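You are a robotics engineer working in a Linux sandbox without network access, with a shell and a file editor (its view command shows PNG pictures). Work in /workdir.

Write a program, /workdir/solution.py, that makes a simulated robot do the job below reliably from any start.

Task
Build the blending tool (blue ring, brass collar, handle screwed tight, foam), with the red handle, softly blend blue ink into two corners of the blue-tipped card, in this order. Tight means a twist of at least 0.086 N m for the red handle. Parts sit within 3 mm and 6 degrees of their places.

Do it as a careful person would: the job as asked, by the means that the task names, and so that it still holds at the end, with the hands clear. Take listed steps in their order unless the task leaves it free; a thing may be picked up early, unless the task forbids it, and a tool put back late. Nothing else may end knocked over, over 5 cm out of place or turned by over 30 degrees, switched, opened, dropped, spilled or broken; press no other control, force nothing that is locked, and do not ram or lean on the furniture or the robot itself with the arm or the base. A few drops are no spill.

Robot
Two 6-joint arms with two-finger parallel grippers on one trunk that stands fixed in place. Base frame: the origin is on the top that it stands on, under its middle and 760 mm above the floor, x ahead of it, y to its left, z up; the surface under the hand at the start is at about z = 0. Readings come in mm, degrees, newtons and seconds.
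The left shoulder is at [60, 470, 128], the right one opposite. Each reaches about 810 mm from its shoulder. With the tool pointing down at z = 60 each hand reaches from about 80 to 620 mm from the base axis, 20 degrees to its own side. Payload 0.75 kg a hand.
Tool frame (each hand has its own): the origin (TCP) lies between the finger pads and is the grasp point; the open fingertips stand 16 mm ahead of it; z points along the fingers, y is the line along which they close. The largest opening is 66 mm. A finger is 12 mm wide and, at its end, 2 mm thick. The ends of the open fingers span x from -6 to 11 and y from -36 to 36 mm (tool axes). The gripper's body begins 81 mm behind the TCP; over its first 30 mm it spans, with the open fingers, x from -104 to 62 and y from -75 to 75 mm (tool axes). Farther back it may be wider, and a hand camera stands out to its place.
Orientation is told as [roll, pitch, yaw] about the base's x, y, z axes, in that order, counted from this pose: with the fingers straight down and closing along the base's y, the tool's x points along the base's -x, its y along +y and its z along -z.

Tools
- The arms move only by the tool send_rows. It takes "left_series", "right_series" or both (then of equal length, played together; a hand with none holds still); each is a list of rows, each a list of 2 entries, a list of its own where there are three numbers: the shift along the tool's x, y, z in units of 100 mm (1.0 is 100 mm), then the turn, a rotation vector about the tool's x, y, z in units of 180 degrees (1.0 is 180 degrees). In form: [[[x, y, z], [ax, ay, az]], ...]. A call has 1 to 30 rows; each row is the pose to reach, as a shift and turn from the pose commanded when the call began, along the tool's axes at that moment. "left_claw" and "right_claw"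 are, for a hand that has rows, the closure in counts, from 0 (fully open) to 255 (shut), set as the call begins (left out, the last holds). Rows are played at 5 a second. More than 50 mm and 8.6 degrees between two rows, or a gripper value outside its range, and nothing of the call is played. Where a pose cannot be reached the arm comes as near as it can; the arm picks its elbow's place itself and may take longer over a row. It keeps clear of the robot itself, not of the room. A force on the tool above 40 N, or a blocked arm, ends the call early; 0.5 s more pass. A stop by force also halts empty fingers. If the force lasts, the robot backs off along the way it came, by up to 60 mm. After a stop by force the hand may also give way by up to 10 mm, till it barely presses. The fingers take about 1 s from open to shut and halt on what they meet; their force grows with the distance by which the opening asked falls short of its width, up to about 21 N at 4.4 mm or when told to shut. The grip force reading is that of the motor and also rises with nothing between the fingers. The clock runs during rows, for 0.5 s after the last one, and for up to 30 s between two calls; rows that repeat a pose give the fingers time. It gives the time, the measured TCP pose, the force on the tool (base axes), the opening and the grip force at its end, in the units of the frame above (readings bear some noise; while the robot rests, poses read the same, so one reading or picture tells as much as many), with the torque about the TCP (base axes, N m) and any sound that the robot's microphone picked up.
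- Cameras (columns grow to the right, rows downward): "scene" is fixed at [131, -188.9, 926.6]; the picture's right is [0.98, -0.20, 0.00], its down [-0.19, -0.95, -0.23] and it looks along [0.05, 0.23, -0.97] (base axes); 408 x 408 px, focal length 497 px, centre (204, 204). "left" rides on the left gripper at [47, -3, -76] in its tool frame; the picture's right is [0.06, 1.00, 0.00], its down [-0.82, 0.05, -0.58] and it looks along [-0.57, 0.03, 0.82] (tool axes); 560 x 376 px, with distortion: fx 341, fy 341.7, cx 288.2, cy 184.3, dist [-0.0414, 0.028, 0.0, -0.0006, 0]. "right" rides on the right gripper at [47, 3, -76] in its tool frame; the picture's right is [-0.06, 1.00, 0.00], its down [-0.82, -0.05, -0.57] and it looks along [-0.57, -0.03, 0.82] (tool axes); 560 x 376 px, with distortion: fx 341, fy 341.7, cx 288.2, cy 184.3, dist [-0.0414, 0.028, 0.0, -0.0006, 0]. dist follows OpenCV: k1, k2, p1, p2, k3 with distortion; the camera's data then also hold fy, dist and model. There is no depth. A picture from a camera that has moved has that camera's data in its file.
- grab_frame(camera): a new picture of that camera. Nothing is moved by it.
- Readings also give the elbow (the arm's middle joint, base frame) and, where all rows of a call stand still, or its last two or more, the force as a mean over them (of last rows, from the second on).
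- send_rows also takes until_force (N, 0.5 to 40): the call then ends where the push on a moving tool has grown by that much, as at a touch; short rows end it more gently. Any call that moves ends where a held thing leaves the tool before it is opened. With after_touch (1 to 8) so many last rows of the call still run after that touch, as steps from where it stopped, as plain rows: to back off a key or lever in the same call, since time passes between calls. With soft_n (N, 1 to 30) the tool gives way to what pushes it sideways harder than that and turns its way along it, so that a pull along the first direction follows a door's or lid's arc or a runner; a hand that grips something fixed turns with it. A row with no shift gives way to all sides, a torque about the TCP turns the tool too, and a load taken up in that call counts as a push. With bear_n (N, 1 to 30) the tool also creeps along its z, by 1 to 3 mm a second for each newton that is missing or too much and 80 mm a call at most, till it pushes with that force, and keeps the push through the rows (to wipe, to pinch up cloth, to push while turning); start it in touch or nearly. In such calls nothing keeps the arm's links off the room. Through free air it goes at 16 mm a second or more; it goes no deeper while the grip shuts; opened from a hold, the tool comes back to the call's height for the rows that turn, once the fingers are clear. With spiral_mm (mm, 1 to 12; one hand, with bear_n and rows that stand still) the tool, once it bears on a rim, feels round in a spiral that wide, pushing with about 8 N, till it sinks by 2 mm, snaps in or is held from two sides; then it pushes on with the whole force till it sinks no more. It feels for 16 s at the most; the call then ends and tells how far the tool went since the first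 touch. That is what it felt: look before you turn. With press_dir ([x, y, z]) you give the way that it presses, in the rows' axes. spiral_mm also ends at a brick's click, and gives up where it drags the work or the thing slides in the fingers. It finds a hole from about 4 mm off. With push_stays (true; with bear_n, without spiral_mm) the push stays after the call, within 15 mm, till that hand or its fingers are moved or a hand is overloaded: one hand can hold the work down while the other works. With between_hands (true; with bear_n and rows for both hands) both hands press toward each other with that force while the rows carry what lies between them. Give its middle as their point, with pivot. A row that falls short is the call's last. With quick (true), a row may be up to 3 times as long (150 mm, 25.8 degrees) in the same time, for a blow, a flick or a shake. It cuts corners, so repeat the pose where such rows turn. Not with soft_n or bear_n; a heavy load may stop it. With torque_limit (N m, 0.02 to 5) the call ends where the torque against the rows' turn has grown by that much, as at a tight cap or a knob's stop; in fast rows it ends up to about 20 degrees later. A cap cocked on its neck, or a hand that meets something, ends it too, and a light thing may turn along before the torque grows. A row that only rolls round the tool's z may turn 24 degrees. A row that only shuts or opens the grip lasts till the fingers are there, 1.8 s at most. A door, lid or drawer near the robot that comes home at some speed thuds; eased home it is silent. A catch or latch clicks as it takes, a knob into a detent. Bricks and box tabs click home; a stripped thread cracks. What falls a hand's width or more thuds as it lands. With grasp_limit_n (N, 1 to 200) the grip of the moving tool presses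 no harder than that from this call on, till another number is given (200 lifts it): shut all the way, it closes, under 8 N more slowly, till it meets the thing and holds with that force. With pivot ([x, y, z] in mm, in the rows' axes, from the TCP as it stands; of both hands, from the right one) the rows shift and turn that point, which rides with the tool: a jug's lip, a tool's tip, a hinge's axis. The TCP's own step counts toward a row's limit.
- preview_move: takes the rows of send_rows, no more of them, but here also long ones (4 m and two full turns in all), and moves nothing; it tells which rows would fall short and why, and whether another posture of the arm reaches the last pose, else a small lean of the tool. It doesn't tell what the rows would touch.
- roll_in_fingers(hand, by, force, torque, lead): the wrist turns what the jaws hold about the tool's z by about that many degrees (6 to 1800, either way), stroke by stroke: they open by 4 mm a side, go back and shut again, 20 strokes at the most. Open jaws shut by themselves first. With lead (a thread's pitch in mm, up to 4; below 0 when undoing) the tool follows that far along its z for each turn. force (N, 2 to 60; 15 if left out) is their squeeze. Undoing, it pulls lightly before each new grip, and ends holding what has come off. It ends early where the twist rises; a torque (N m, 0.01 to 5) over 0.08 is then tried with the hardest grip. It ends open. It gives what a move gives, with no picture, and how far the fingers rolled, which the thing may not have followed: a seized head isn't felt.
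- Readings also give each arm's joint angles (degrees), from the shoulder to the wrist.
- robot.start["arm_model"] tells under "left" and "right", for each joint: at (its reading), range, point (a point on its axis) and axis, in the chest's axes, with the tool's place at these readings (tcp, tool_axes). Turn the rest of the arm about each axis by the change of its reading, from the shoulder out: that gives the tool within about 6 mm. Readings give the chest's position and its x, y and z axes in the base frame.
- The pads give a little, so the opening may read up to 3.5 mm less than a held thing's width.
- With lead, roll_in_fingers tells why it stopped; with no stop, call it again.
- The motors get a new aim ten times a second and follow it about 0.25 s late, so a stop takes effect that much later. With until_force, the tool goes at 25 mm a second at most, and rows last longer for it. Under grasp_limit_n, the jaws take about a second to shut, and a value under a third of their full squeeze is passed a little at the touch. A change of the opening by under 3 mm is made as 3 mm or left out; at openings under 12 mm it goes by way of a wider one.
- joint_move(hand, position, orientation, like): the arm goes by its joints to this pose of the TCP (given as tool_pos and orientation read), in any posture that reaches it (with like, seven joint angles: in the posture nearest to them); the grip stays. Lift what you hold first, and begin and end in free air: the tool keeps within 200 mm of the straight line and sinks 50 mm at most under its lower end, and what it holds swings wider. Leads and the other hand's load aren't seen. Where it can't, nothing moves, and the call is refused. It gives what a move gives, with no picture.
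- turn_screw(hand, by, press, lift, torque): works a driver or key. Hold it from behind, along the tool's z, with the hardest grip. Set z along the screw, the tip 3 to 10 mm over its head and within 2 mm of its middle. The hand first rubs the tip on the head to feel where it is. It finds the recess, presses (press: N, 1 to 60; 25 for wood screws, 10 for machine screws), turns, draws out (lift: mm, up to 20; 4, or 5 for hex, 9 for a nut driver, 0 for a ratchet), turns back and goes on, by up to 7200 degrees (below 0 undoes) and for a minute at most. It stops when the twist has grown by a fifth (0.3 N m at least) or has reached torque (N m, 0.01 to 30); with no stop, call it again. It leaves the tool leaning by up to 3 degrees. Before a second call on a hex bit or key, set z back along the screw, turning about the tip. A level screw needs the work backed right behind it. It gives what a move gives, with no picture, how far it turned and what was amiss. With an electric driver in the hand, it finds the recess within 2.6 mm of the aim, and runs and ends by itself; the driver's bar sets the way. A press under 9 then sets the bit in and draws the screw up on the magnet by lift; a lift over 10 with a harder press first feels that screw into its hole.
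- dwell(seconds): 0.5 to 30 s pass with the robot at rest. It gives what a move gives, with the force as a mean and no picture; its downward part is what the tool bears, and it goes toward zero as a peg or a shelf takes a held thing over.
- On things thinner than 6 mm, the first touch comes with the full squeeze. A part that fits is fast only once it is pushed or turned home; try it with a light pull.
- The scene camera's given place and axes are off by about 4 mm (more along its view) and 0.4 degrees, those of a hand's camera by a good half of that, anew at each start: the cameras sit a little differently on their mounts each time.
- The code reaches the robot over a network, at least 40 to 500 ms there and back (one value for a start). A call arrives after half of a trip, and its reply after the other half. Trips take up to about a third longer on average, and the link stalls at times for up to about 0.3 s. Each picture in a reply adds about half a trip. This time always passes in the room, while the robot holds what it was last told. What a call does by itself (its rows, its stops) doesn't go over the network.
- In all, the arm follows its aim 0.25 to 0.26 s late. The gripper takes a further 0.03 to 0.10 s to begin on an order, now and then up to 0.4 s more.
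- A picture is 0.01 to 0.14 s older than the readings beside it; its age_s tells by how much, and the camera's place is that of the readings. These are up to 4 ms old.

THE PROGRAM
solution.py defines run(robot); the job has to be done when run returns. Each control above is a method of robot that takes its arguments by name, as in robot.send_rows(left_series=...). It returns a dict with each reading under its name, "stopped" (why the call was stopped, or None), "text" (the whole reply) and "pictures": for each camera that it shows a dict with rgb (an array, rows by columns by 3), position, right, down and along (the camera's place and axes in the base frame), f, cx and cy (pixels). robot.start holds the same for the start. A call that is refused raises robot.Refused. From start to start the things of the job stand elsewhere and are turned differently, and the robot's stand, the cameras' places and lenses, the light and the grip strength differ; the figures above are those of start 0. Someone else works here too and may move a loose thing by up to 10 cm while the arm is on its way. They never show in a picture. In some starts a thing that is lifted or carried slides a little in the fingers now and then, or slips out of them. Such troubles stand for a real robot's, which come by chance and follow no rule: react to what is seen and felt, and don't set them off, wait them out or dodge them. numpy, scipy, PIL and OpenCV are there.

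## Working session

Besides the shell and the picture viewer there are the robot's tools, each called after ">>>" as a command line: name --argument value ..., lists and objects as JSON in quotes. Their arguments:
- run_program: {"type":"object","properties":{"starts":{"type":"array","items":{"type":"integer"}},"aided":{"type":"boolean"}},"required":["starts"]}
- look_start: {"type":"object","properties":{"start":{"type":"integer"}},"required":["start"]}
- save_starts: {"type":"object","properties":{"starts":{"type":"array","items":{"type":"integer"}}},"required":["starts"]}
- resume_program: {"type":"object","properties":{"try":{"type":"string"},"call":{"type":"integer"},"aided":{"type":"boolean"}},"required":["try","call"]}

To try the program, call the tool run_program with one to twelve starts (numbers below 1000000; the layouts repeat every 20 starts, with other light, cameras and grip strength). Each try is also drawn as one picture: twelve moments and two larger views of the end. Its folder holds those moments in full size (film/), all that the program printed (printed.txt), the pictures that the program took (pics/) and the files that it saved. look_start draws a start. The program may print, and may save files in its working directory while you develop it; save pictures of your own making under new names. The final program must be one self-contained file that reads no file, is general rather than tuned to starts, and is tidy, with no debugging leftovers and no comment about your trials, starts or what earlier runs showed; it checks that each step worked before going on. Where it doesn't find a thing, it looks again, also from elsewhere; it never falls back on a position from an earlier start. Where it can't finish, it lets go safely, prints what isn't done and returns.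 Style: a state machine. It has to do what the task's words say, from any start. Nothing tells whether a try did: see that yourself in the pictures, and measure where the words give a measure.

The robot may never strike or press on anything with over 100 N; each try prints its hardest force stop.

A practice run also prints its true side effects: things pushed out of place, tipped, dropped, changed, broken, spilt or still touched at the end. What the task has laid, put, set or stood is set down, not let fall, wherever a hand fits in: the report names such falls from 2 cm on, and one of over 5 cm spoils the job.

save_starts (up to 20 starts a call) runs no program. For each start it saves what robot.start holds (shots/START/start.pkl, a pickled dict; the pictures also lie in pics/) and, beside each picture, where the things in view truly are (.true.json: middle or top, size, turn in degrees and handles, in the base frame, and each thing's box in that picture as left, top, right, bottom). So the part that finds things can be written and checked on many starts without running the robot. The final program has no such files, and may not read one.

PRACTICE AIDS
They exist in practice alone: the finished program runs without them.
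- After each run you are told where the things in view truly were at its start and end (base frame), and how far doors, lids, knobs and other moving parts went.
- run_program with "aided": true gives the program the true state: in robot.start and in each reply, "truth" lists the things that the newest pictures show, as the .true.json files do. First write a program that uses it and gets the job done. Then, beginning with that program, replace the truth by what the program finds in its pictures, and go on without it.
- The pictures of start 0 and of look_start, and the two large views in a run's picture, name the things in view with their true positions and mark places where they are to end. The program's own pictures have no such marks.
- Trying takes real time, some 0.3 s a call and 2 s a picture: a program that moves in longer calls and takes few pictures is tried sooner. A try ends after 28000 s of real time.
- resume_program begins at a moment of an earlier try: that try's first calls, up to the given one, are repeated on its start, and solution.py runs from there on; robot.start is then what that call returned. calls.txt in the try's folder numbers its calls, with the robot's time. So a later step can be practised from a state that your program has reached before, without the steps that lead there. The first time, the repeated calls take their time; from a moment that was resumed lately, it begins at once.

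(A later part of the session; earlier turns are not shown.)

View /workdir/tmp/v.png

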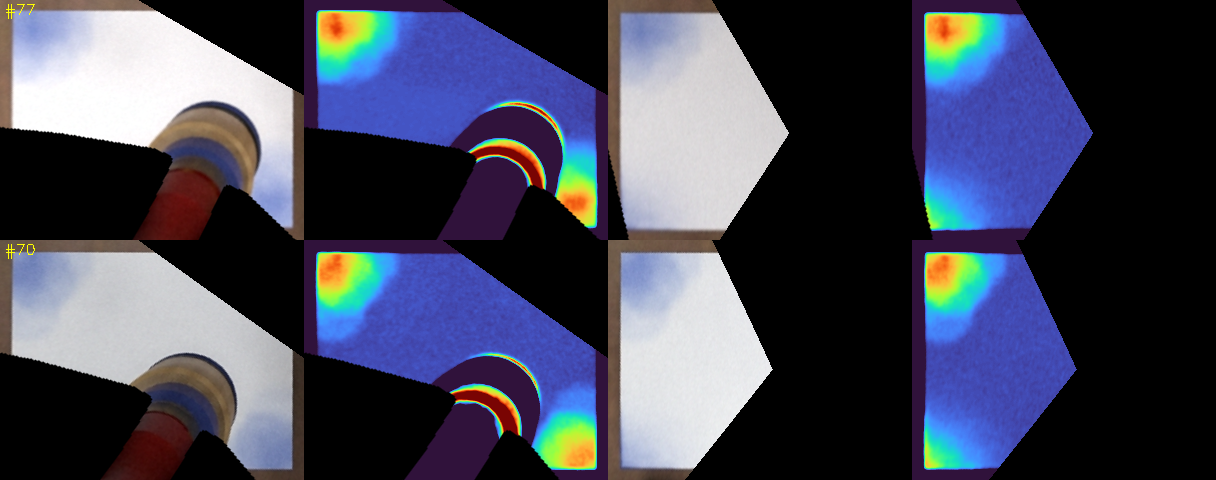

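```bash
cd /workdir && cat src/10_geom.py src/20_arm.py src/25_body.py
```

```text
import collections
import copy
import enum
import functools
import itertools
import math

import cv2
import numpy as np
from scipy.spatial.transform import Rotation

UP, TCP = np.array([0.0, 0.0, 1.0]), np.zeros(3)
TOOL_DOWN = np.diag([-1.0, 1.0, -1.0])


class Trouble(Exception):
    """A step did not work; the state machine decides what comes next."""


# ---------------------------------------------------------------- geometry

def unit(v):
    v = np.asarray(v, float)
    return v / np.linalg.norm(v)


def norm(v):
    return float(np.linalg.norm(v))


def turn(w):
    """Rotation matrix of a rotation vector (radians)."""
    return cv2.Rodrigues(np.asarray(w, float))[0]


def turn_of(R):
    """Rotation vector (radians) of a rotation matrix."""
    return Rotation.from_matrix(R).as_rotvec()


def nearest_rotation(M):
    u, _, v = np.linalg.svd(np.asarray(M, float))
    return u @ v


def heading(deg):
    return np.array([math.cos(math.radians(deg)), math.sin(math.radians(deg)), 0.0])


def bearing(v):
    return math.degrees(math.atan2(v[1], v[0]))


def angle_between(a, b):
    return math.degrees(math.acos(np.clip(unit(a) @ unit(b), -1, 1)))


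def turn_onto(a, b, share=1.0):
    """The shortest turn that brings the direction a onto b, or a share of it."""
    return turn(unit(np.cross(a, b) + 1e-12) * math.radians(angle_between(a, b)) * share)


def at_height(p, z):
    return np.array([p[0], p[1], z], float)


def gap_of(sideways, upward):
    """The signed distance from a box, given the distances beyond two of its faces."""
    return np.hypot(np.maximum(sideways, 0), np.maximum(upward, 0)) + np.minimum(np.maximum(sideways, upward), 0)


def tool_pose(yaw, lean=0.0):
    """Fingers down, camera looking toward `yaw`; a positive lean lowers the camera's side."""
    return turn(UP * math.radians(yaw)) @ turn([0, -math.radians(lean), 0]) @ TOOL_DOWN


def read_rotation(angles):
    return Rotation.from_euler("xyz", angles, degrees=True).as_matrix() @ TOOL_DOWN


def picture_axes(picture):
    return nearest_rotation(np.array([picture["right"], picture["down"], picture["along"]]).T)


def blur(image, sigma):
    return cv2.GaussianBlur(image, (0, 0), sigma)


class Camera:
    """A picture together with the place and the axes (right, down, along) it was taken from."""

    def __init__(self, picture, p, R):
        self.picture, self.rgb, self.p, self.R = picture, picture["rgb"], p, R
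        f = picture["f"]
        self.K = np.array([[f, 0, picture["cx"]], [0, picture.get("fy", f), picture["cy"]], [0, 0, 1.0]])
        self.dist = np.array(picture.get("dist", np.zeros(5)), float)

    def project(self, points):
        X = (np.asarray(points, float) - self.p) @ self.R
        depth = np.maximum(X[..., 2], 1e-3)
        x, y = np.clip(X[..., 0] / depth, -2, 2), np.clip(X[..., 1] / depth, -2, 2)
        r = x * x + y * y
        k1, k2, p1, p2, k3 = self.dist
        gain = 1 + r * (k1 + r * (k2 + r * k3))
        u = x * gain + 2 * p1 * x * y + p2 * (r + 2 * x * x)
        v = y * gain + p1 * (r + 2 * y * y) + 2 * p2 * x * y
        return np.stack([self.K[0, 0] * u + self.K[0, 2], self.K[1, 1] * v + self.K[1, 2]], -1)

    def ray(self, uv):
        uv = np.asarray(uv, float)
        flat = cv2.undistortPoints(uv.reshape(-1, 1, 2), self.K, self.dist).reshape(-1, 2)
        return (np.c_[flat, np.ones(len(flat))] @ self.R.T).reshape(uv.shape[:-1] + (3,))

    def hit(self, uv, z):
        """Where the rays through these pixels meet the level z."""
        d = self.ray(uv)
        return self.p + d * ((z - self.p[2]) / np.minimum(d[..., 2], -1e-3))[..., None]

    def inside(self, uv, margin=0):
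        h, w = self.rgb.shape[:2]
        u, v = uv[..., 0], uv[..., 1]
        return (u >= margin) & (u <= w - 1 - margin) & (v >= margin) & (v <= h - 1 - margin)

    def scale(self, point):
        """Pixels to the millimetre at that point."""
        return self.K[0, 0] / max((point - self.p) @ self.R[:, 2], 1.0)


def sample(image, uv):
    uv = np.asarray(uv, np.float32)
    grid = uv.reshape(-1, uv.shape[-2], 2)
    out = cv2.remap(image, grid[..., 0], grid[..., 1], cv2.INTER_LINEAR, borderMode=cv2.BORDER_REPLICATE)
    return out.reshape(uv.shape[:-1] + image.shape[2:])


# ---------------------------------------------------------------- the arms

class Chain:
    """The nominal kinematics of one arm."""
    JOINTS = [0, 1, 3, 4, 5, 6]

    def __init__(self, start, hand):
        model, chest = start["arm_model"][hand], np.array(start["chest position"])
        self.home = np.radians(model["at"])[self.JOINTS]
        self.limits = np.radians(model["range"])[self.JOINTS]
        self.points = np.array(model["point"])[self.JOINTS] + chest
        self.axes = np.array([unit(model["axis"][j]) for j in self.JOINTS])
        self.tcp = np.array(model["tcp"]) + chest
        self.tool = nearest_rotation(np.array(model["tool_axes"]).T)

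    def links(self, q):
        R, t, points, axes = np.eye(3), np.zeros(3), [], []
        for point, axis, angle in zip(self.points, self.axes, q - self.home):
            points.append(R @ point + t)
            axes.append(R @ axis)
            step = turn(axis * angle)
            t, R = t + R @ (point - step @ point), R @ step
        return R @ self.tcp + t, R @ self.tool, np.array(points), np.array(axes)

    def forward(self, q):
        return self.links(q)[:2]

    def jacobian(self, q):
        p, _, points, axes = self.links(q)
        return np.vstack([np.cross(axes, p - points).T, axes.T])

    def inverse(self, p, R, q):
        """Joint angles for a pose, searched from q; None if it is not reached."""
        q = np.array(q, float)
        for _ in range(40):
            now, axes_now, points, axes = self.links(q)
            error = np.r_[p - now, 200 * turn_of(R @ axes_now.T)]
            if np.abs(error).max() < 0.005:
                return q
            J = np.vstack([np.cross(axes, now - points).T, 200 * axes.T])
            step = np.linalg.solve(J.T @ J + np.eye(6), J.T @ error)
            q += step * min(1.0, 0.3 / np.abs(step).max())
        return None


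class Arm:
    """One arm, moved in true coordinates.

    `error` holds what the calibration found: the shift and turn of the arm's foot, the zero
    of each joint, and the shift and turn of the camera on its mount. Friction lets a joint
    trail its aim, so the aim is set ahead by the lag that the joint showed in that direction.
    """
    PLAY = np.radians([0.15, 0.8, 0.35, 0.18, 0.2, 0.2])
    ERROR_SPREAD = np.r_[10, 10, 3, np.radians([0.5, 0.5, 0.5, 1, 1, 1.5, 3, 3, 4]),
                         2, 2, 2, np.radians([0.3, 0.3, 0.3])]

    def __init__(self, robot, hand):
        self.robot, self.hand = robot, hand
        self.side = 1 if hand == "left" else -1
        self.chain = Chain(robot.start, hand)
        self.shoulder = self.chain.points[1]
        self.error = np.zeros(18)
        self.q = self.chain.home.copy()
        self.read(robot.start)
        self.aim = self.q.copy()
        self.lag = np.array([-self.PLAY, self.PLAY])
        picture = robot.start["pictures"][hand]
        p, R = self.chain.forward(self.q)
        self.mount = R.T @ (picture["position"] - p), R.T @ picture_axes(picture)

    def read(self, reply):
        self.reply = reply
        rough = np.radians(reply[self.hand + "_joint angles"])[Chain.JOINTS]
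        q = self.chain.inverse(np.array(reply[self.hand + "_tool_pos"]),
                               read_rotation(reply[self.hand + "_orientation"]), rough)
        self.q = rough if q is None or np.abs(q - rough).max() > 0.01 else q
        self.width = reply[self.hand + "_width"]

    def pose(self, q=None, error=None):
        """The true place and axes of the tool."""
        error = self.error if error is None else error
        p, R = self.chain.forward((self.q if q is None else q) + error[6:12])
        foot, lean = self.chain.points[0], turn(error[3:6])
        return lean @ (p - foot) + foot + error[:3], lean @ R

    def camera_pose(self, q, error=None):
        error = self.error if error is None else error
        p, R = self.pose(q, error)
        return p + R @ (self.mount[0] + error[12:15]), R @ turn(error[15:]) @ self.mount[1]

    def solve(self, p, R, near):
        """Joint readings at which the tool truly has that pose."""
        foot, lean = self.chain.points[0], turn(self.error[3:6])
        q = self.chain.inverse(lean.T @ (p - foot - self.error[:3]) + foot, lean.T @ R, near + self.error[6:12])
        if q is None:
            raise Trouble(f"the {self.hand} hand cannot reach {np.round(p)}")
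        return q - self.error[6:12]

    def leeway(self, q):
        """Degrees from the nearest joint limit; a stretched elbow counts as one."""
        limits = self.chain.limits
        return math.degrees(min((q - limits[:, 0]).min(), (limits[:, 1] - q).min(), q[2] - math.radians(14)))

    def posture(self, p, R):
        """The joint readings for a pose with the elbow up and the wrist unflipped, or None."""
        away = at_height(p - 200 * R[:, 2] - self.shoulder, 0)
        swing = math.radians(bearing(away)) * self.chain.axes[0][2]
        q = np.array([swing, 0.0, math.radians(90), 0.0, math.radians(90), 0.0])
        _, upright, _, axes = self.chain.links(q)
        tipped = turn(np.cross(upright[:, 2], R[:, 2])) @ upright
        q[5] = turn_of(R @ tipped.T) @ axes[5]
        try:
            q = self.solve(p, R, q)
        except Trouble:
            return None
        q[5] = (q[5] + math.pi) % (2 * math.pi) - math.pi
        return q if self.leeway(q) > 3 and q[4] > math.radians(8) else None

    def line(self, p, R, step=30.0, degrees=7.0, start=None):
        """Joint waypoints along a straight line to a pose; the wrist rolls the way its range allows."""
        q = self.q if start is None else start
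        p0, R0 = self.pose(q)
        goal = self.posture(p, R)
        if goal is None:
            raise Trouble(f"the {self.hand} hand cannot reach {np.round(p)}")
        roll = goal[5] - q[5]
        unrolled = self.pose(goal - np.eye(6)[5] * roll)[1]
        w = turn_of(unrolled @ R0.T)
        spin = turn_of(unrolled.T @ self.pose(goal - np.eye(6)[5] * roll + np.eye(6)[5] * 0.1)[1]) * 10 * roll
        total = max(norm(w + R0 @ spin), norm(w + R @ spin))
        n = max(1, math.ceil(max(norm(p - p0) / step, math.degrees(total) / degrees)))
        path = []
        for k in range(1, n + 1):
            q = self.solve(p0 + (p - p0) * k / n, turn(w * k / n) @ R0 @ turn(spin * k / n), q)
            if self.leeway(q) < 1.5:
                raise Trouble(f"the {self.hand} hand has no way to {np.round(p)}")
            path.append(q)
        return path

    def play(self, rows, aim, **options):
        self.read(self.robot.send_rows(**{self.hand + "_series": rows}, **options))
        self.aim = aim.copy()
        if self.reply["stopped"]:
            self.aim = self.q + self.lag.mean(0)
            raise Trouble(f"the {self.hand} hand was stopped: {self.reply['stopped']}")

    def send(self, aims, rest=2, **options):
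        """Play joint aims as rows, splitting steps that are too long for one row."""
        fine, last = [], self.aim
        for aim in aims:
            (p0, R0), (p1, R1) = self.chain.forward(last), self.chain.forward(aim)
            swing = max(norm(turn_of(R0.T @ R1)), abs(aim[5] - last[5]) - np.abs(aim - last)[:5].sum())
            n = math.ceil(max(norm(p1 - p0) / 46, math.degrees(swing) / 8.2, 1))
            fine += [last + (aim - last) * k / n for k in range(1, n + 1)]
            last = aim
        fine += [last] * rest
        for first in range(0, len(fine), 20):
            p0, R0 = self.chain.forward(self.aim)
            poses = [self.chain.forward(aim) for aim in fine[first:first + 20]]
            rows = [[(R0.T @ (p - p0) / 100).tolist(), (turn_of(R0.T @ R) / math.pi).tolist()] for p, R in poses]
            self.play(rows, fine[first:first + 20][-1], **options)

    def roll(self, degrees, pace=22.0):
        """Turn the tool about its own z, by up to `pace` degrees a row."""
        while abs(degrees) > 0.01:
            part = float(np.clip(degrees, -176, 176))
            n = math.ceil(abs(part) / pace)
            rows = [[[0, 0, 0], [0, 0, part * k / n / 180]] for k in range(1, n + 1)]
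            self.play(rows, self.aim + np.eye(6)[5] * math.radians(part))
            degrees -= part

    def follow(self, path, free=True, rest=2):
        """Run along joint waypoints, leading each joint by its lag."""
        aims, last, lead, way = [], self.q, self.aim - self.q, np.zeros(6)
        for q in path:
            step = q - last
            way = np.where(np.abs(step) > 3e-4, np.sign(step), way)
            lead = np.where(way > 0, self.lag[1], np.where(way < 0, self.lag[0], lead))
            aims.append(q + lead)
            last = q
        before = self.q
        self.send(aims, rest)
        if free:
            self.learn_lag(way, self.q - before)

    def learn_lag(self, way, moved):
        seen = self.aim - self.q
        for j in np.nonzero((way != 0) & (np.abs(moved) > 0.002))[0]:
            k = int(way[j] > 0)
            change = np.clip(seen[j] - self.lag[k, j], -0.01, 0.01)
            self.lag[k, j] += 0.45 * change
            self.lag[1 - k, j] += 0.25 * change

    def move(self, p, R, step=30.0, degrees=7.0):
        self.follow(self.line(np.asarray(p, float), R, step, degrees))

    def shift(self, by):
        """Move the aim by a short step, leaving each joint's lead as it is."""
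        p, R = self.pose()
        self.send([self.aim + self.solve(p + by, R, self.q) - self.q], 1)

    def locus(self, point, q=None):
        """Where a point of the tool is, and how it moves with each joint."""
        p, R = self.pose(q)
        J = self.chain.jacobian((self.q if q is None else q) + self.error[6:12])
        return p + R @ point, J[:3] + np.cross(J[3:].T, R @ point).T

    def steer(self, goal, point, along=None):
        """The wrist's step that leaves a point of the tool off its goal in one direction only, and the miss that it mends.

        That direction is the one in which the shoulder moves the point, unless `along` names another.
        """
        now, J = self.locus(point)
        step = np.linalg.solve(np.c_[J[:, 3:5], J[:, 1] if along is None else along], goal - now)[:2]
        return np.r_[0, 0, 0, np.clip(step, -0.03, 0.03), 0], norm(J[:, 3:5] @ step)

    def trim(self, goal, point, tolerance, tries, along=None):
        for _ in range(tries):
            step, miss = self.steer(goal, point, along)
            if miss > tolerance:
                self.send([self.aim + 0.85 * step], 1)

    def dip(self, point=TCP, q=None):
        """The shoulder's step that lowers a point of the tool by a millimetre."""
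        return -np.eye(6)[1] / self.locus(point, q)[1][2, 1]

    def hover(self, p, R, above):
        """Come to rest over a pose, at a place from where the shoulder alone can lower the tool into it."""
        goal = self.solve(p, R, self.q)
        dip = self.dip(q=goal)
        path = self.line(*self.pose(goal - (above + 6) * dip), step=7)
        self.follow(path + [goal - (above + 3) * dip, goal - above * dip])

    def lower(self, height, point=TCP, step=4.0, push=4.0, toward=None, straight=False):
        """Feel the way down, by the shoulder or straight, till a point of the tool is at that height.

        Meanwhile the wrist steers the point `toward` a goal, if there is one. Tells whether it came
        to rest on something first, that is, stayed `push` mm behind its aim.
        """
        behind = 0.0
        while behind < push:
            now = self.locus(point)[0][2]
            if now < height + 0.7:
                return False
            drop = min(step, 0.7 * (now - height) + 0.3 + 0.3 * behind)
            if straight:
                self.shift(-drop * UP)
            else:
                steering, miss = (0.0, 0.0) if toward is None else self.steer(toward, point)
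                self.send([self.aim + drop * self.dip(point) + 0.6 * steering * (miss > 0.35)], 1)
            behind = max(0.0, behind + drop - now + self.locus(point)[0][2])
        return True

    def rise(self, height):
        """Raise the tool by the shoulder alone till it is at that height."""
        for _ in range(5):
            short, before = height - self.pose()[0][2], self.q
            if short < 0:
                return
            aim = self.aim.copy()
            aim[1] = min(aim[1], self.q[1] + self.lag[0, 1])
            self.send([aim - (short + 3) * self.dip()], 1)
            self.learn_lag(-np.eye(6)[1], self.q - before)

    def home_in(self, p, R, point, above, tolerance, tries):
        """Come down to `above` mm over a pose, again and again till a point of the tool is well in line with its place."""
        goal = p + R @ point
        self.hover(p, R, above + 10)
        for attempt in range(tries):
            if attempt:
                self.follow([self.q - height * self.dip(point) for height in (13, 10, 7)])
            blocked = self.lower(goal[2] + above, point, step=3.5, push=6, toward=goal)
            miss = self.steer(goal, point)[1]
            trace("homing", attempt, miss, self.locus(point)[0][2] - goal[2])
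            if blocked or miss < tolerance:
                break
        return miss

    def claw(self, counts, rest=4, **options):
        self.send([self.aim], rest, **{self.hand + "_claw": int(counts)}, **options)



# ---------------------------------------------------------------- the room that a hand takes up

def hand_boxes(width):
    """The hand as boxes in its tool frame: lowest and highest x, y, z of each."""
    w = width / 2
    boxes = [((-38, -77, -112), (28, 77, -75)), ((28, -22, -112), (64, 22, -70)),
             ((-120, -30, -145), (-38, 30, -92)), ((-38, -38, -215), (38, 38, -112))]
    for z0, z1, x0, x1, thick in ((8, 16, -5, 10, 4), (-8, 8, -12, 13, 11), (-24, -8, -19, 17, 20),
                                  (-40, -24, -26, 20, 28), (-75, -40, -36, 26, 40)):
        boxes += [((x0, w, z0), (x1, w + thick, z1)), ((x0, -w - thick, z0), (x1, -w, z1))]
    return np.array(boxes, float)


@functools.lru_cache(None)
def hand_points(width):
    """Points all over the boxes of the hand, closer together at the fingertips."""
    points = []
    for low, high in hand_boxes(width):
        pitch = 4.0 if high[2] > 10 else 14.0
        ticks = [np.linspace(a, b, 1 + math.ceil((b - a) / pitch)) for a, b in zip(low, high)]
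        grid = np.stack(np.meshgrid(*ticks), -1).reshape(-1, 3)
        points.append(grid[((grid == low) | (grid == high)).any(1)])
    return np.concatenate(points)
```

```bash
cd /workdir && cat src/30_calib.py src/40_fit.py
```

```text
# ---------------------------------------------------------------- calibration on the table's grain

CELL, GRID_ORIGIN, GRID_SHAPE = 1.5, np.array([20.0, -480.0]), (720, 380)
GRID = GRID_ORIGIN + CELL * np.dstack(np.mgrid[:GRID_SHAPE[0], :GRID_SHAPE[1]][::-1])


def table_colour(rgb):
    """Median log colour of the bare top: brightness, red over green, green over blue."""
    c = log_colour(blur(rgb.astype(np.float32), 1.0))[::3, ::3].reshape(-1, 3)
    brown = (c[:, 0] > 3.7) & (c[:, 0] < 5.2) & (c[:, 1] > 0.05) & (c[:, 1] < 0.55) & (np.abs(c[:, 2] - 0.22) < 0.28)
    return np.median(c[brown], 0) if brown.sum() > 50 else np.array([4.5, 0.25, 0.2])


def log_colour(rgb):
    g = np.log(rgb + 4.0)
    return np.stack([g.mean(-1), g[..., 0] - g[..., 1], g[..., 1] - g[..., 2]], -1)


class Grain:
    """The bare table top in one picture, seen from above and reduced to its fine pattern."""

    def __init__(self, camera):
        self.camera = camera
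        points = np.dstack([GRID, np.zeros(GRID_SHAPE)])
        self.pattern = np.zeros(GRID_SHAPE + (3,), np.float32)
        self.bare = np.zeros(GRID_SHAPE, np.float32)
        ys, xs = np.nonzero(self.shown(points[::8, ::8])[0])
        if len(ys):
            part = np.s_[max(8 * ys.min() - 8, 0):8 * ys.max() + 8, max(8 * xs.min() - 8, 0):8 * xs.max() + 8]
            self.pattern[part], self.bare[part] = self.extract(points[part])

    def shown(self, points):
        d = points - self.camera.p
        distance = np.linalg.norm(d, axis=-1)
        uv = self.camera.project(points)
        steep = (d @ self.camera.R[:, 2] > 0.4 * distance) & (self.camera.p[2] > 0.42 * distance)
        return self.camera.inside(uv, 3) & steep, uv, distance

    def extract(self, points):
        shown, uv, distance = self.shown(points)
        image = self.camera.rgb.astype(np.float32)
        top, pixels = sample(image, uv), CELL * self.camera.K[0, 0] / distance
        for limit, sigma in ((1.5, 0.9), (3.0, 1.8)):
            top = np.where((pixels > limit)[..., None], sample(blur(image, sigma), uv), top)
        colour = log_colour(top).astype(np.float32)
        smooth = blur(colour, 0.8)
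        bare = shown & (np.abs(smooth - table_colour(self.camera.rgb)) < [0.5, 0.15, 0.16]).all(-1)
        weight = bare.astype(np.float32)
        bare &= np.abs(smooth[..., 0] - blur(smooth[..., 0] * weight, 10) / (blur(weight, 10) + 1e-3)) < 0.25
        weight = cv2.erode(bare.astype(np.float32), np.ones((5, 5)))
        colour *= weight[..., None] * np.float32([1.0, 1.5, 1.2])
        fine, coarse = (blur(colour, s) / (blur(weight, s)[..., None] + 1e-3) for s in (1.1, 4.0))
        pattern = (fine - coarse) * weight[..., None]
        power = blur((pattern ** 2).sum(-1), 8) / (blur(weight, 8) + 1e-3)
        return pattern / np.sqrt(power + 1e-5)[..., None], weight

    def match(self, other, half, reach, most=90):
        """Pairs of table points, in this view and the other, that show the same patch of grain."""
        n, pairs = half + reach, []
        box = (2 * half + 1,) * 2
        good = (cv2.blur(self.bare, box) > 0.55) & (cv2.blur(other.bare, box) > 0.5)
        good[:n], good[-n - 1:], good[:, :n], good[:, -n - 1:] = False, False, False, False
        step = max(9, int(math.sqrt(good.sum() / most)))
        power = (other.pattern ** 2).sum(-1)
        offsets = np.mgrid[-half:half + 1, -half:half + 1][::-1]
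        for y, x in np.argwhere(good[::step, ::step]) * step:
            near, wide = np.s_[y - half:y + half + 1, x - half:x + half + 1], np.s_[y - n:y + n + 1, x - n:x + n + 1]
            own = (self.pattern[near] ** 2).sum() + 1e-6
            score = cv2.matchTemplate(other.pattern[wide], self.pattern[near], cv2.TM_CCORR)
            score /= np.sqrt(own * np.maximum(cv2.matchTemplate(power[wide], self.bare[near], cv2.TM_CCORR), own / 2))
            _, best, _, (i, j) = cv2.minMaxLoc(score)
            if best < 0.3 or not (0 < i < 2 * reach and 0 < j < 2 * reach):
                continue
            shift = np.array([i + peak_offset(*score[j, i - 1:i + 2]), j + peak_offset(*score[j - 1:j + 2, i])]) - reach
            middle = np.array([x, y]) + (offsets * self.bare[near]).sum((1, 2)) / self.bare[near].sum()
            pairs.append(np.r_[GRID_ORIGIN + CELL * middle, 0, GRID_ORIGIN + CELL * (middle + shift), 0])
        return np.array(pairs).reshape(-1, 2, 3)

    def rays(self, points):
        return (points - self.camera.p) @ self.camera.R


def peak_offset(before, peak, after):
    return 0.5 * (before - after) / np.minimum(before - 2 * peak + after, -1e-9)


class View:
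    """A picture of the calibration, with the joint readings that belong to it."""

    def __init__(self, picture, arm, q):
        self.picture, self.arm, self.q, self.grain = picture, arm, q, None


class Calibration:
    """Fits the errors of both arms so that all views agree on the table's grain."""
    SPREAD = np.r_[Arm.ERROR_SPREAD, Arm.ERROR_SPREAD]
    SIZE = len(SPREAD)

    def __init__(self, arms):
        self.arms, self.views, self.links, self.information = arms, [], [], np.eye(self.SIZE)

    def state(self):
        return np.r_[self.arms[0].error, self.arms[1].error] / self.SPREAD

    def adopt(self, state):
        self.arms[0].error, self.arms[1].error = np.split(state * self.SPREAD, 2)

    def columns(self, view):
        return np.split(np.arange(self.SIZE), 2)[self.arms.index(view.arm)]

    def place(self, view, state):
        return view.arm.camera_pose(view.q, (state * self.SPREAD)[self.columns(view)])

    def grain(self, view):
        camera = Camera(view.picture, *view.arm.camera_pose(view.q))
        old = view.grain and view.grain.camera
        if not old or norm(old.p - camera.p) + camera.p[2] * norm(turn_of(old.R @ camera.R.T)) > 2.5:
            view.grain = Grain(camera)
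        return view.grain

    def sensitivities(self, views):
        """Each view's place and axes, and how they change with the state."""
        state, found = self.state(), {}
        for view in views:
            p, R = self.place(view, state)
            change = np.zeros((6, self.SIZE))
            for k in self.columns(view):
                p1, R1 = self.place(view, state + 1e-3 * np.eye(self.SIZE)[k])
                D = R1 @ R.T
                change[:, k] = np.r_[p1 - p, D[2, 1], D[0, 2], D[1, 0]] * 1e3
            found[view] = p, R, change
        return found

    @staticmethod
    def ground(rays, p, R, change):
        """Where rays meet the table, and how that changes with the state."""
        d = rays @ R.T
        d *= -p[2] / d[:, 2:]
        slide = np.eye(3)[:2] - (d[:, :2] / d[:, 2:])[:, :, None] * UP
        swing = np.cross(np.eye(3)[None], d[:, None]).transpose(0, 2, 1)
        return (p + d)[:, :2], slide @ change[:3] + slide @ swing @ change[3:]

    def gaps(self, link, places):
        (a, Ja), (b, Jb) = (self.ground(rays, *places[view]) for view, rays in link)
        return a - b, Ja - Jb

    def fit(self, tolerance, rounds=3):
        for _ in range(rounds):
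            places = self.sensitivities(self.views)
            H, g = np.eye(self.SIZE), self.state()
            for link in self.links:
                gap, J = self.gaps(link, places)
                weight = np.repeat((1 + (gap ** 2).sum(1) / tolerance ** 2) ** -2.0, 2) * min(1.5, 75 / len(gap))
                J = J.reshape(-1, self.SIZE)
                H, g = H + J.T @ (J * weight[:, None]), g + J.T @ (weight * gap.ravel())
            self.adopt(self.state() - np.linalg.solve(H, g))
            self.information = H

    def consensus(self, links, places):
        """Shift the state to where most of these rough matches agree."""
        gap, J = (np.concatenate(part) for part in zip(*(self.gaps(link, places) for link in links)))
        spread = np.linalg.inv(self.information)
        rng, best = np.random.default_rng(0), (-1e9, None)
        for _ in range(500):
            chosen = rng.choice(len(gap), 3, replace=False)
            A = J[chosen].reshape(6, self.SIZE)
            step = -spread @ A.T @ np.linalg.solve(A @ spread @ A.T + 3 * np.eye(6), gap[chosen].ravel())
            score = np.exp(-((gap + J @ step) ** 2).sum(1) / 15).sum() - 0.05 * step @ self.information @ step
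            if score > best[0]:
                best = score, step
        self.adopt(self.state() + best[1])

    def doubt(self, view, other):
        """By how many mm the table that two views share may still lie apart in them."""
        cells = np.argwhere(self.grain(view).bare * self.grain(other).bare)[::100, ::-1]
        points = np.c_[GRID_ORIGIN + CELL * cells, np.zeros(len(cells))]
        link = [(v, v.grain.rays(points)) for v in (view, other)]
        J = self.gaps(link, self.sensitivities([view, other]))[1].reshape(-1, self.SIZE)
        return math.sqrt((J.T * np.linalg.solve(self.information, J.T)).sum(0).mean())

    def link(self, view, others):
        """Match a view with the others that it overlaps most; tells whether enough matches agree."""
        overlap = {other: (self.grain(view).bare * self.grain(other).bare).sum() for other in others}
        partners = [other for other in sorted(others, key=overlap.get)[:-4:-1] if overlap[other] > 1500]
        if not partners:
            return False
        doubt, kept, before = self.doubt(view, partners[0]), self.links, (self.state(), self.information)
        for half, reach, tolerance in [(16, 30, 5.0)] * (doubt > 2.5) + [(14, 9, 2.0)] * (doubt > 0.6) + [(12, 4, 0.9)]:
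            matches = [(other, self.grain(view).match(self.grain(other), half, reach)) for other in partners]
            links = [((view, view.grain.rays(pairs[:, 0])), (other, other.grain.rays(pairs[:, 1])))
                     for other, pairs in matches if len(pairs) >= 6]
            if not links:
                break
            if reach > 4:
                self.consensus(links, self.sensitivities(partners + [view]))
            self.links = kept + links
            self.fit(tolerance)
        places = self.sensitivities(partners + [view])
        gaps = np.concatenate([np.linalg.norm(self.gaps(link, places)[0], axis=1) for link in links] + [[]])
        if (gaps < 1.2).sum() >= max(12, 0.5 * len(gaps)):
            return True
        self.links, self.information = kept, before[1]
        self.adopt(before[0])
        return False

    def own_views(self, arm):
        return [view for view in self.views if view.arm is arm]

    def add(self, view):
        """Take a view into the fit of its arm; tells whether it agrees with the earlier ones."""
        others = self.own_views(view.arm)
        self.views.append(view)
        if others and not self.link(view, others):
            self.views.pop()
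        return view in self.views

    def join(self):
        """Bring both arms into one frame."""
        first, second = (self.own_views(arm) for arm in self.arms)
        return sum(self.link(view, second) for view in first[:4]) >= 2

# ---------------------------------------------------------------- fitting turned parts to pictures

# Brightness, red over green and green over blue, as logarithms and counted from the table's.
COLOURS = {"table": ((-0.75, 0.31), (-0.16, 0.45), (-0.25, 0.17)), "felt": ((-0.3, 0.6), (-0.5, -0.31), (-0.19, -0.02)),
           "blue": ((-0.8, 1.0), (-0.65, -0.15), (-1.3, -0.42)), "brass": ((-1.2, 1.2), (-0.25, 0.25), (0.3, 1.6)),
           "wood": ((0.27, 0.95), (-0.15, 0.02), (-0.01, 0.2)), "red": ((-1.2, 0.6), (0.5, 2.0), (-0.4, 0.2)),
           "grey": ((-0.8, -0.05), (-0.3, -0.15), (-0.32, -0.15)), "black": ((-2.5, -0.35), (-0.4, -0.1), (-0.45, -0.09)),
           "white": ((0.6, 2.0), (-0.45, -0.1), (-0.8, -0.04))}
FINGER = ((17.5, (-4.5, 9.5), (-0.5, 3.5)), (-8, (-14, 15), (0, 16)), (-35, (-25, 20), (0, 28)), (-55, (-25, 20), (0, 36)))


class Shape:
    """A turned part: its outline from foot to top, and the circles that show as edges, as (height, radius)."""

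    def __init__(self, outline, rims):
        self.outline, self.rims = np.array(outline, float), rims
        self.radius, self.height = self.outline[:, 1].max(), self.outline[-1, 0]

    def pierced(self, points, ways, axis):
        """Which rays, from points counted from the foot, run through the part."""
        spots = points[:, None] + np.geomspace(1.0, 90.0, 22)[:, None] * ways[:, None]
        h = spots @ axis
        r = np.sqrt(np.maximum((spots ** 2).sum(-1) - h * h, 0))
        below, above = (np.interp(h + d, *self.outline.T, left=0, right=0) for d in (-0.15, 0.15))
        return (r < np.minimum(below, above) - 0.2).any(1)

    def contour(self, fit, eye, silhouette=False):
        """Points of the edges seen from the eye, the way each runs, and the way out of the part."""
        axis, view = fit.axis, eye - fit.foot
        across = view - (view @ axis) * axis
        reach = max(norm(across), 1e-6)
        e1 = across / reach if reach > 1e-6 else unit(np.cross(axis, [0.6, 0.8, 0]))
        e2 = np.cross(axis, e1)
        points, runs, outs = [], [], []

        def circle(count):
            phi = (np.arange(count) + 0.5) * 2 * math.pi / count
            return np.outer(np.cos(phi), e1) + np.outer(np.sin(phi), e2)

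        for height, radius in self.rims:
            radial = circle(36 if radius > 5 else 12)
            points.append(height * axis + radius * radial)
            runs.append(np.cross(axis, radial))
            outs.append(radial + (axis if height > self.outline[0, 0] else -axis))
        below = None
        for (h0, r0), (h1, r1) in zip(self.outline[:-1], self.outline[1:]):
            length = math.hypot(h1 - h0, r1 - r0) + 1e-9
            n_radial, n_axial = (h1 - h0) / length, (r0 - r1) / length
            if below and n_axial > below[1] and (h0, r0) not in self.rims:
                radial = circle(24)
                corner = h0 * axis + r0 * radial
                facing = [((view - corner) * (a * radial + b * axis)).sum(1) > 0 for a, b in (below, (n_radial, n_axial))]
                edge = facing[0] != facing[1]
                points.append(corner[edge])
                runs.append(np.cross(axis, radial[edge]))
                outs.append(radial[edge])
            below = n_radial, n_axial
            count = max(1, round(length / 2.5)) if n_radial > 0.1 else 0
            for t in (np.arange(count) + 0.5) / max(count, 1):
                h, r = h0 + t * (h1 - h0), r0 + t * (r1 - r0)
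                cos = (r * n_radial - n_axial * (view @ axis - h)) / (n_radial * reach)
                if abs(cos) < 0.98:
                    radial = cos * e1 + np.outer([1, -1], math.sqrt(1 - cos * cos) * e2)
                    normal = n_radial * radial + n_axial * axis
                    points.append(h * axis + r * radial)
                    runs.append(np.cross(normal, (view - points[-1]) / norm(view)))
                    outs.append(normal)
        points, runs, outs = np.concatenate(points), np.concatenate(runs), np.concatenate(outs)
        ways = (view - points) / np.linalg.norm(view - points, axis=1, keepdims=True)
        seen = ~self.pierced(points, ways, axis)
        if silhouette:
            seen &= ~self.pierced(points, -ways, axis)
        return fit.foot + points[seen], runs[seen], outs[seen]

    def skin(self, fit, margin=0.0):
        """Points all over the part's surface."""
        across = unit(np.cross(fit.axis, [0.6, 0.8, 0.001]))
        radial = np.array([turn(fit.axis * k * math.pi / 6) @ across for k in range(12)])
        return np.concatenate([fit.at(h) + (r + margin) * radial for h, r in self.outline])

    def distance(self, fit, points):
        """The least distance of the points from the part, below 0 if one lies inside."""
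        d = points - fit.foot
        h = d @ fit.axis
        r = np.sqrt(np.maximum((d * d).sum(1) - h * h, 0))
        return min(gap_of(r - max(r0, r1), np.maximum(h0 - h, h - h1)).min()
                   for (h0, r0), (h1, r1) in zip(self.outline[:-1], self.outline[1:]) if h1 > h0)

    def raised(self, height):
        return Shape(self.outline + [height, 0], [(h + height, r) for h, r in self.rims])

    def under(self, other, seat):
        """The shape of this part with another one sitting on it at the height `seat`."""
        top = seat + other.height
        outline = [p for p in self.outline if p[0] < seat] + [(seat, self.outline[self.outline[:, 0] == seat, 1].max())]
        outline += list(other.raised(seat).outline)
        if self.height > top:
            outline += [(top, np.interp(top, *self.outline.T))] + [p for p in self.outline if p[0] > top]
        return Shape(outline, self.rims + other.raised(seat).rims)


def washer(radius, height, hole=0.0):
    holes = [(0, hole), (height, hole)] if hole else []
    return Shape([(0, radius), (height, radius)], [(0, radius), (height, radius)] + holes)


class Shot(Camera):
    """A hand camera's picture; knows which of its pixels the fingers hide."""

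    def __init__(self, picture, arm, q, width):
        super().__init__(picture, *arm.camera_pose(q))
        self.tool, self.width = arm.pose(q), width
        self.prepare()

    def prepare(self):
        self.image = blur(self.rgb.astype(np.float32), 0.7)
        self.colour = (log_colour(self.image) - table_colour(self.rgb)).astype(np.float32)
        self.free = np.ones(self.rgb.shape[:2], np.float32)
        self.maps = {}
        p, R = self.tool
        for side in (-1, 1):
            self.hide([p + R @ (x, side * (self.width / 2 + y), z) for z, xs, ys in FINGER for x in xs for y in ys])

    def hide(self, points):
        outline = cv2.convexHull(self.project(points).astype(np.int32))
        cv2.fillConvexPoly(self.free, outline, 0)
        cv2.polylines(self.free, [outline], True, 0, 5)

    def unmasked(self):
        shot = copy.copy(self)
        shot.free = np.ones_like(self.free)
        return shot

    def shows(self, points):
        uv = self.project(np.atleast_2d(points))
        return self.inside(uv, 3) & (sample(self.free, uv) > 0.5)

    def likeness(self, colour):
        """For each pixel, from 0 to 1, how well it has that colour."""
        if colour not in self.maps:
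            low, high = np.float32(COLOURS[colour]).T
            inside = np.minimum(self.colour - low, high - self.colour) / np.float32([0.2, 0.06, 0.08])
            self.maps[colour] = np.clip(0.5 + inside, 0, 1).min(-1)
            if colour == "red":
                self.maps[colour] = np.clip((self.image[..., 0] - self.image[..., 1]) / (0.45 * self.image.sum(-1) + 5), 0, 1)
        return self.maps[colour]


class Fit:
    """Where a part lies: the middle of its foot, its axis, and the share of its edges that the pictures confirm."""

    def __init__(self, foot, axis=UP, support=0.0):
        self.foot, self.axis, self.support = np.array(foot, float), unit(axis), support

    def at(self, height):
        return self.foot + height * self.axis

    @property
    def tilt(self):
        return angle_between(self.axis, UP * (1 if self.axis[2] >= 0 else -1))


def outline_in(shot, shape, fit, silhouette):
    """The contour's points, their pixels, and the way out of the part in the picture."""
    points, runs, outs = shape.contour(fit, shot.p, silhouette)
    uv = shot.project(points)
    along = shot.project(points + 0.1 * runs) - uv
    normal = np.stack([along[:, 1], -along[:, 0]], -1) / (np.linalg.norm(along, axis=1, keepdims=True) + 1e-9)
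    return points, uv, normal * np.where(((shot.project(points + 0.1 * outs) - uv) * normal).sum(1) < 0, -1, 1)[:, None]


def edge_offsets(shot, uv, normal, window, colour):
    """How many pixels off each contour point the picture's edge lies, and how clear that edge is."""
    steps = np.arange(-window - 1.5, window + 1.6, 0.5)
    lines = uv[:, None] + steps[:, None] * normal[:, None]
    if colour:
        profile = sample(shot.likeness(colour), lines)
        slope = np.maximum(profile[:, :-2] - profile[:, 2:], 0) / 0.1
    else:
        profile = sample(shot.image, lines)
        slope = np.linalg.norm(profile[:, 2:] - profile[:, :-2], axis=-1) / (6 + 0.01 * profile[:, 1:-1].sum(-1))
    slope *= sample(shot.free, lines)[:, 1:-1]
    steps = steps[1:-1]
    peaks = (slope[:, 1:-1] >= slope[:, :-2]) & (slope[:, 1:-1] > slope[:, 2:])
    best = 1 + np.argmax(peaks * np.sqrt(slope[:, 1:-1]) * np.exp(-0.7 * (steps[1:-1] / window) ** 2), axis=1)
    k = np.arange(len(best))
    offset = steps[best] + 0.5 * np.clip(peak_offset(slope[k, best - 1], slope[k, best], slope[k, best + 1]), -1, 1)
    return offset, np.clip(slope[k, best] - 0.3, 0, 1) * peaks[k, best - 1]


def refine(sights, fit, windows, spread):
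    """Move a fit onto what several sights show, each a shot, a shape, and a colour to follow (None: all edges).

    `windows` are the search widths of the rounds (mm); `spread` is how far the fit may stray
    from the start: sideways and in height (mm), and in tilt (degrees).
    """
    start, fit = fit, Fit(fit.foot, fit.axis)
    prior = 1 / np.array([spread[0], spread[0], spread[1]] + [math.radians(spread[2])] * 3) ** 2
    for window in windows:
        H = np.diag(prior)
        g = prior * np.r_[start.foot - fit.foot, np.cross(fit.axis, start.axis)]
        agree, seen, total = 0.0, 0, 0
        for shot, shape, colour in sights:
            points, uv, normal = outline_in(shot, shape, fit, bool(colour))
            shown = shot.shows(points)
            seen, total = seen + shown.sum(), total + len(points)
            if not shown.any():
                continue
            points, uv, normal = points[shown], uv[shown], normal[shown]
            pixels = max(2.0, window * shot.scale(fit.foot))
            offset, strength = edge_offsets(shot, uv, normal, pixels, colour)
            shift = np.stack([((shot.project(points + 0.1 * e) - uv) * normal).sum(1) * 10 for e in np.eye(3)], -1)
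            J = np.c_[shift, np.cross(points - fit.foot, shift)]
            weight = strength / (1 + (offset / (0.35 * pixels)) ** 2) / max(1.0, 0.3 * pixels) ** 2
            H, g = H + J.T @ (J * weight[:, None]), g + J.T @ (weight * offset)
            agree += (strength * np.exp(-0.5 * (offset / (0.5 + 0.25 * shot.scale(fit.foot))) ** 2)).sum()
        step = np.linalg.solve(H, g)
        fit = Fit(fit.foot + step[:3], turn(step[3:]) @ fit.axis, agree / max(seen, 0.5 * total, 1))
    return fit


def best_fit(sights, starts, spread):
    """The best of the fits that grow from several starts."""
    fits = [refine(sights, start, (2, 1.5, 1, 0.7, 0.5), spread) for start in starts]
    return max(fits, key=lambda fit: fit.support)


def scan(shots, shape, fit, reach, colour=None):
    """Slide a fit sideways, by up to `reach` mm, to where its contour lies best on the pictures' edges."""
    step = 2.0 if colour else 1.0
    ticks = np.arange(-(reach // step), reach // step + 1) * step
    shifts = np.array([(x, y, 0.0) for x in ticks for y in ticks if math.hypot(x, y) <= reach])
    score = np.zeros(len(shifts))
    for shot in shots:
        points, _, normal = outline_in(shot, shape, fit, bool(colour))
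        spots = shot.project(points + shifts[:, None])
        if colour:
            inner, outer = (sample(shot.likeness(colour), spots + side * 2 * shot.scale(fit.foot) * normal) for side in (-1, 1))
            slope = inner - outer
        else:
            inner, outer = (sample(shot.image, spots + side * 1.2 * normal) for side in (-1, 1))
            slope = np.linalg.norm(outer - inner, axis=-1) / (12 + 0.02 * (outer + inner).sum(-1))
        score += (np.minimum(slope, 1) * sample(shot.free, spots) * shot.inside(spots, 2)).mean(1) / len(shots)
    return Fit(fit.foot + shifts[np.argmax(score)], fit.axis, score.max())
```

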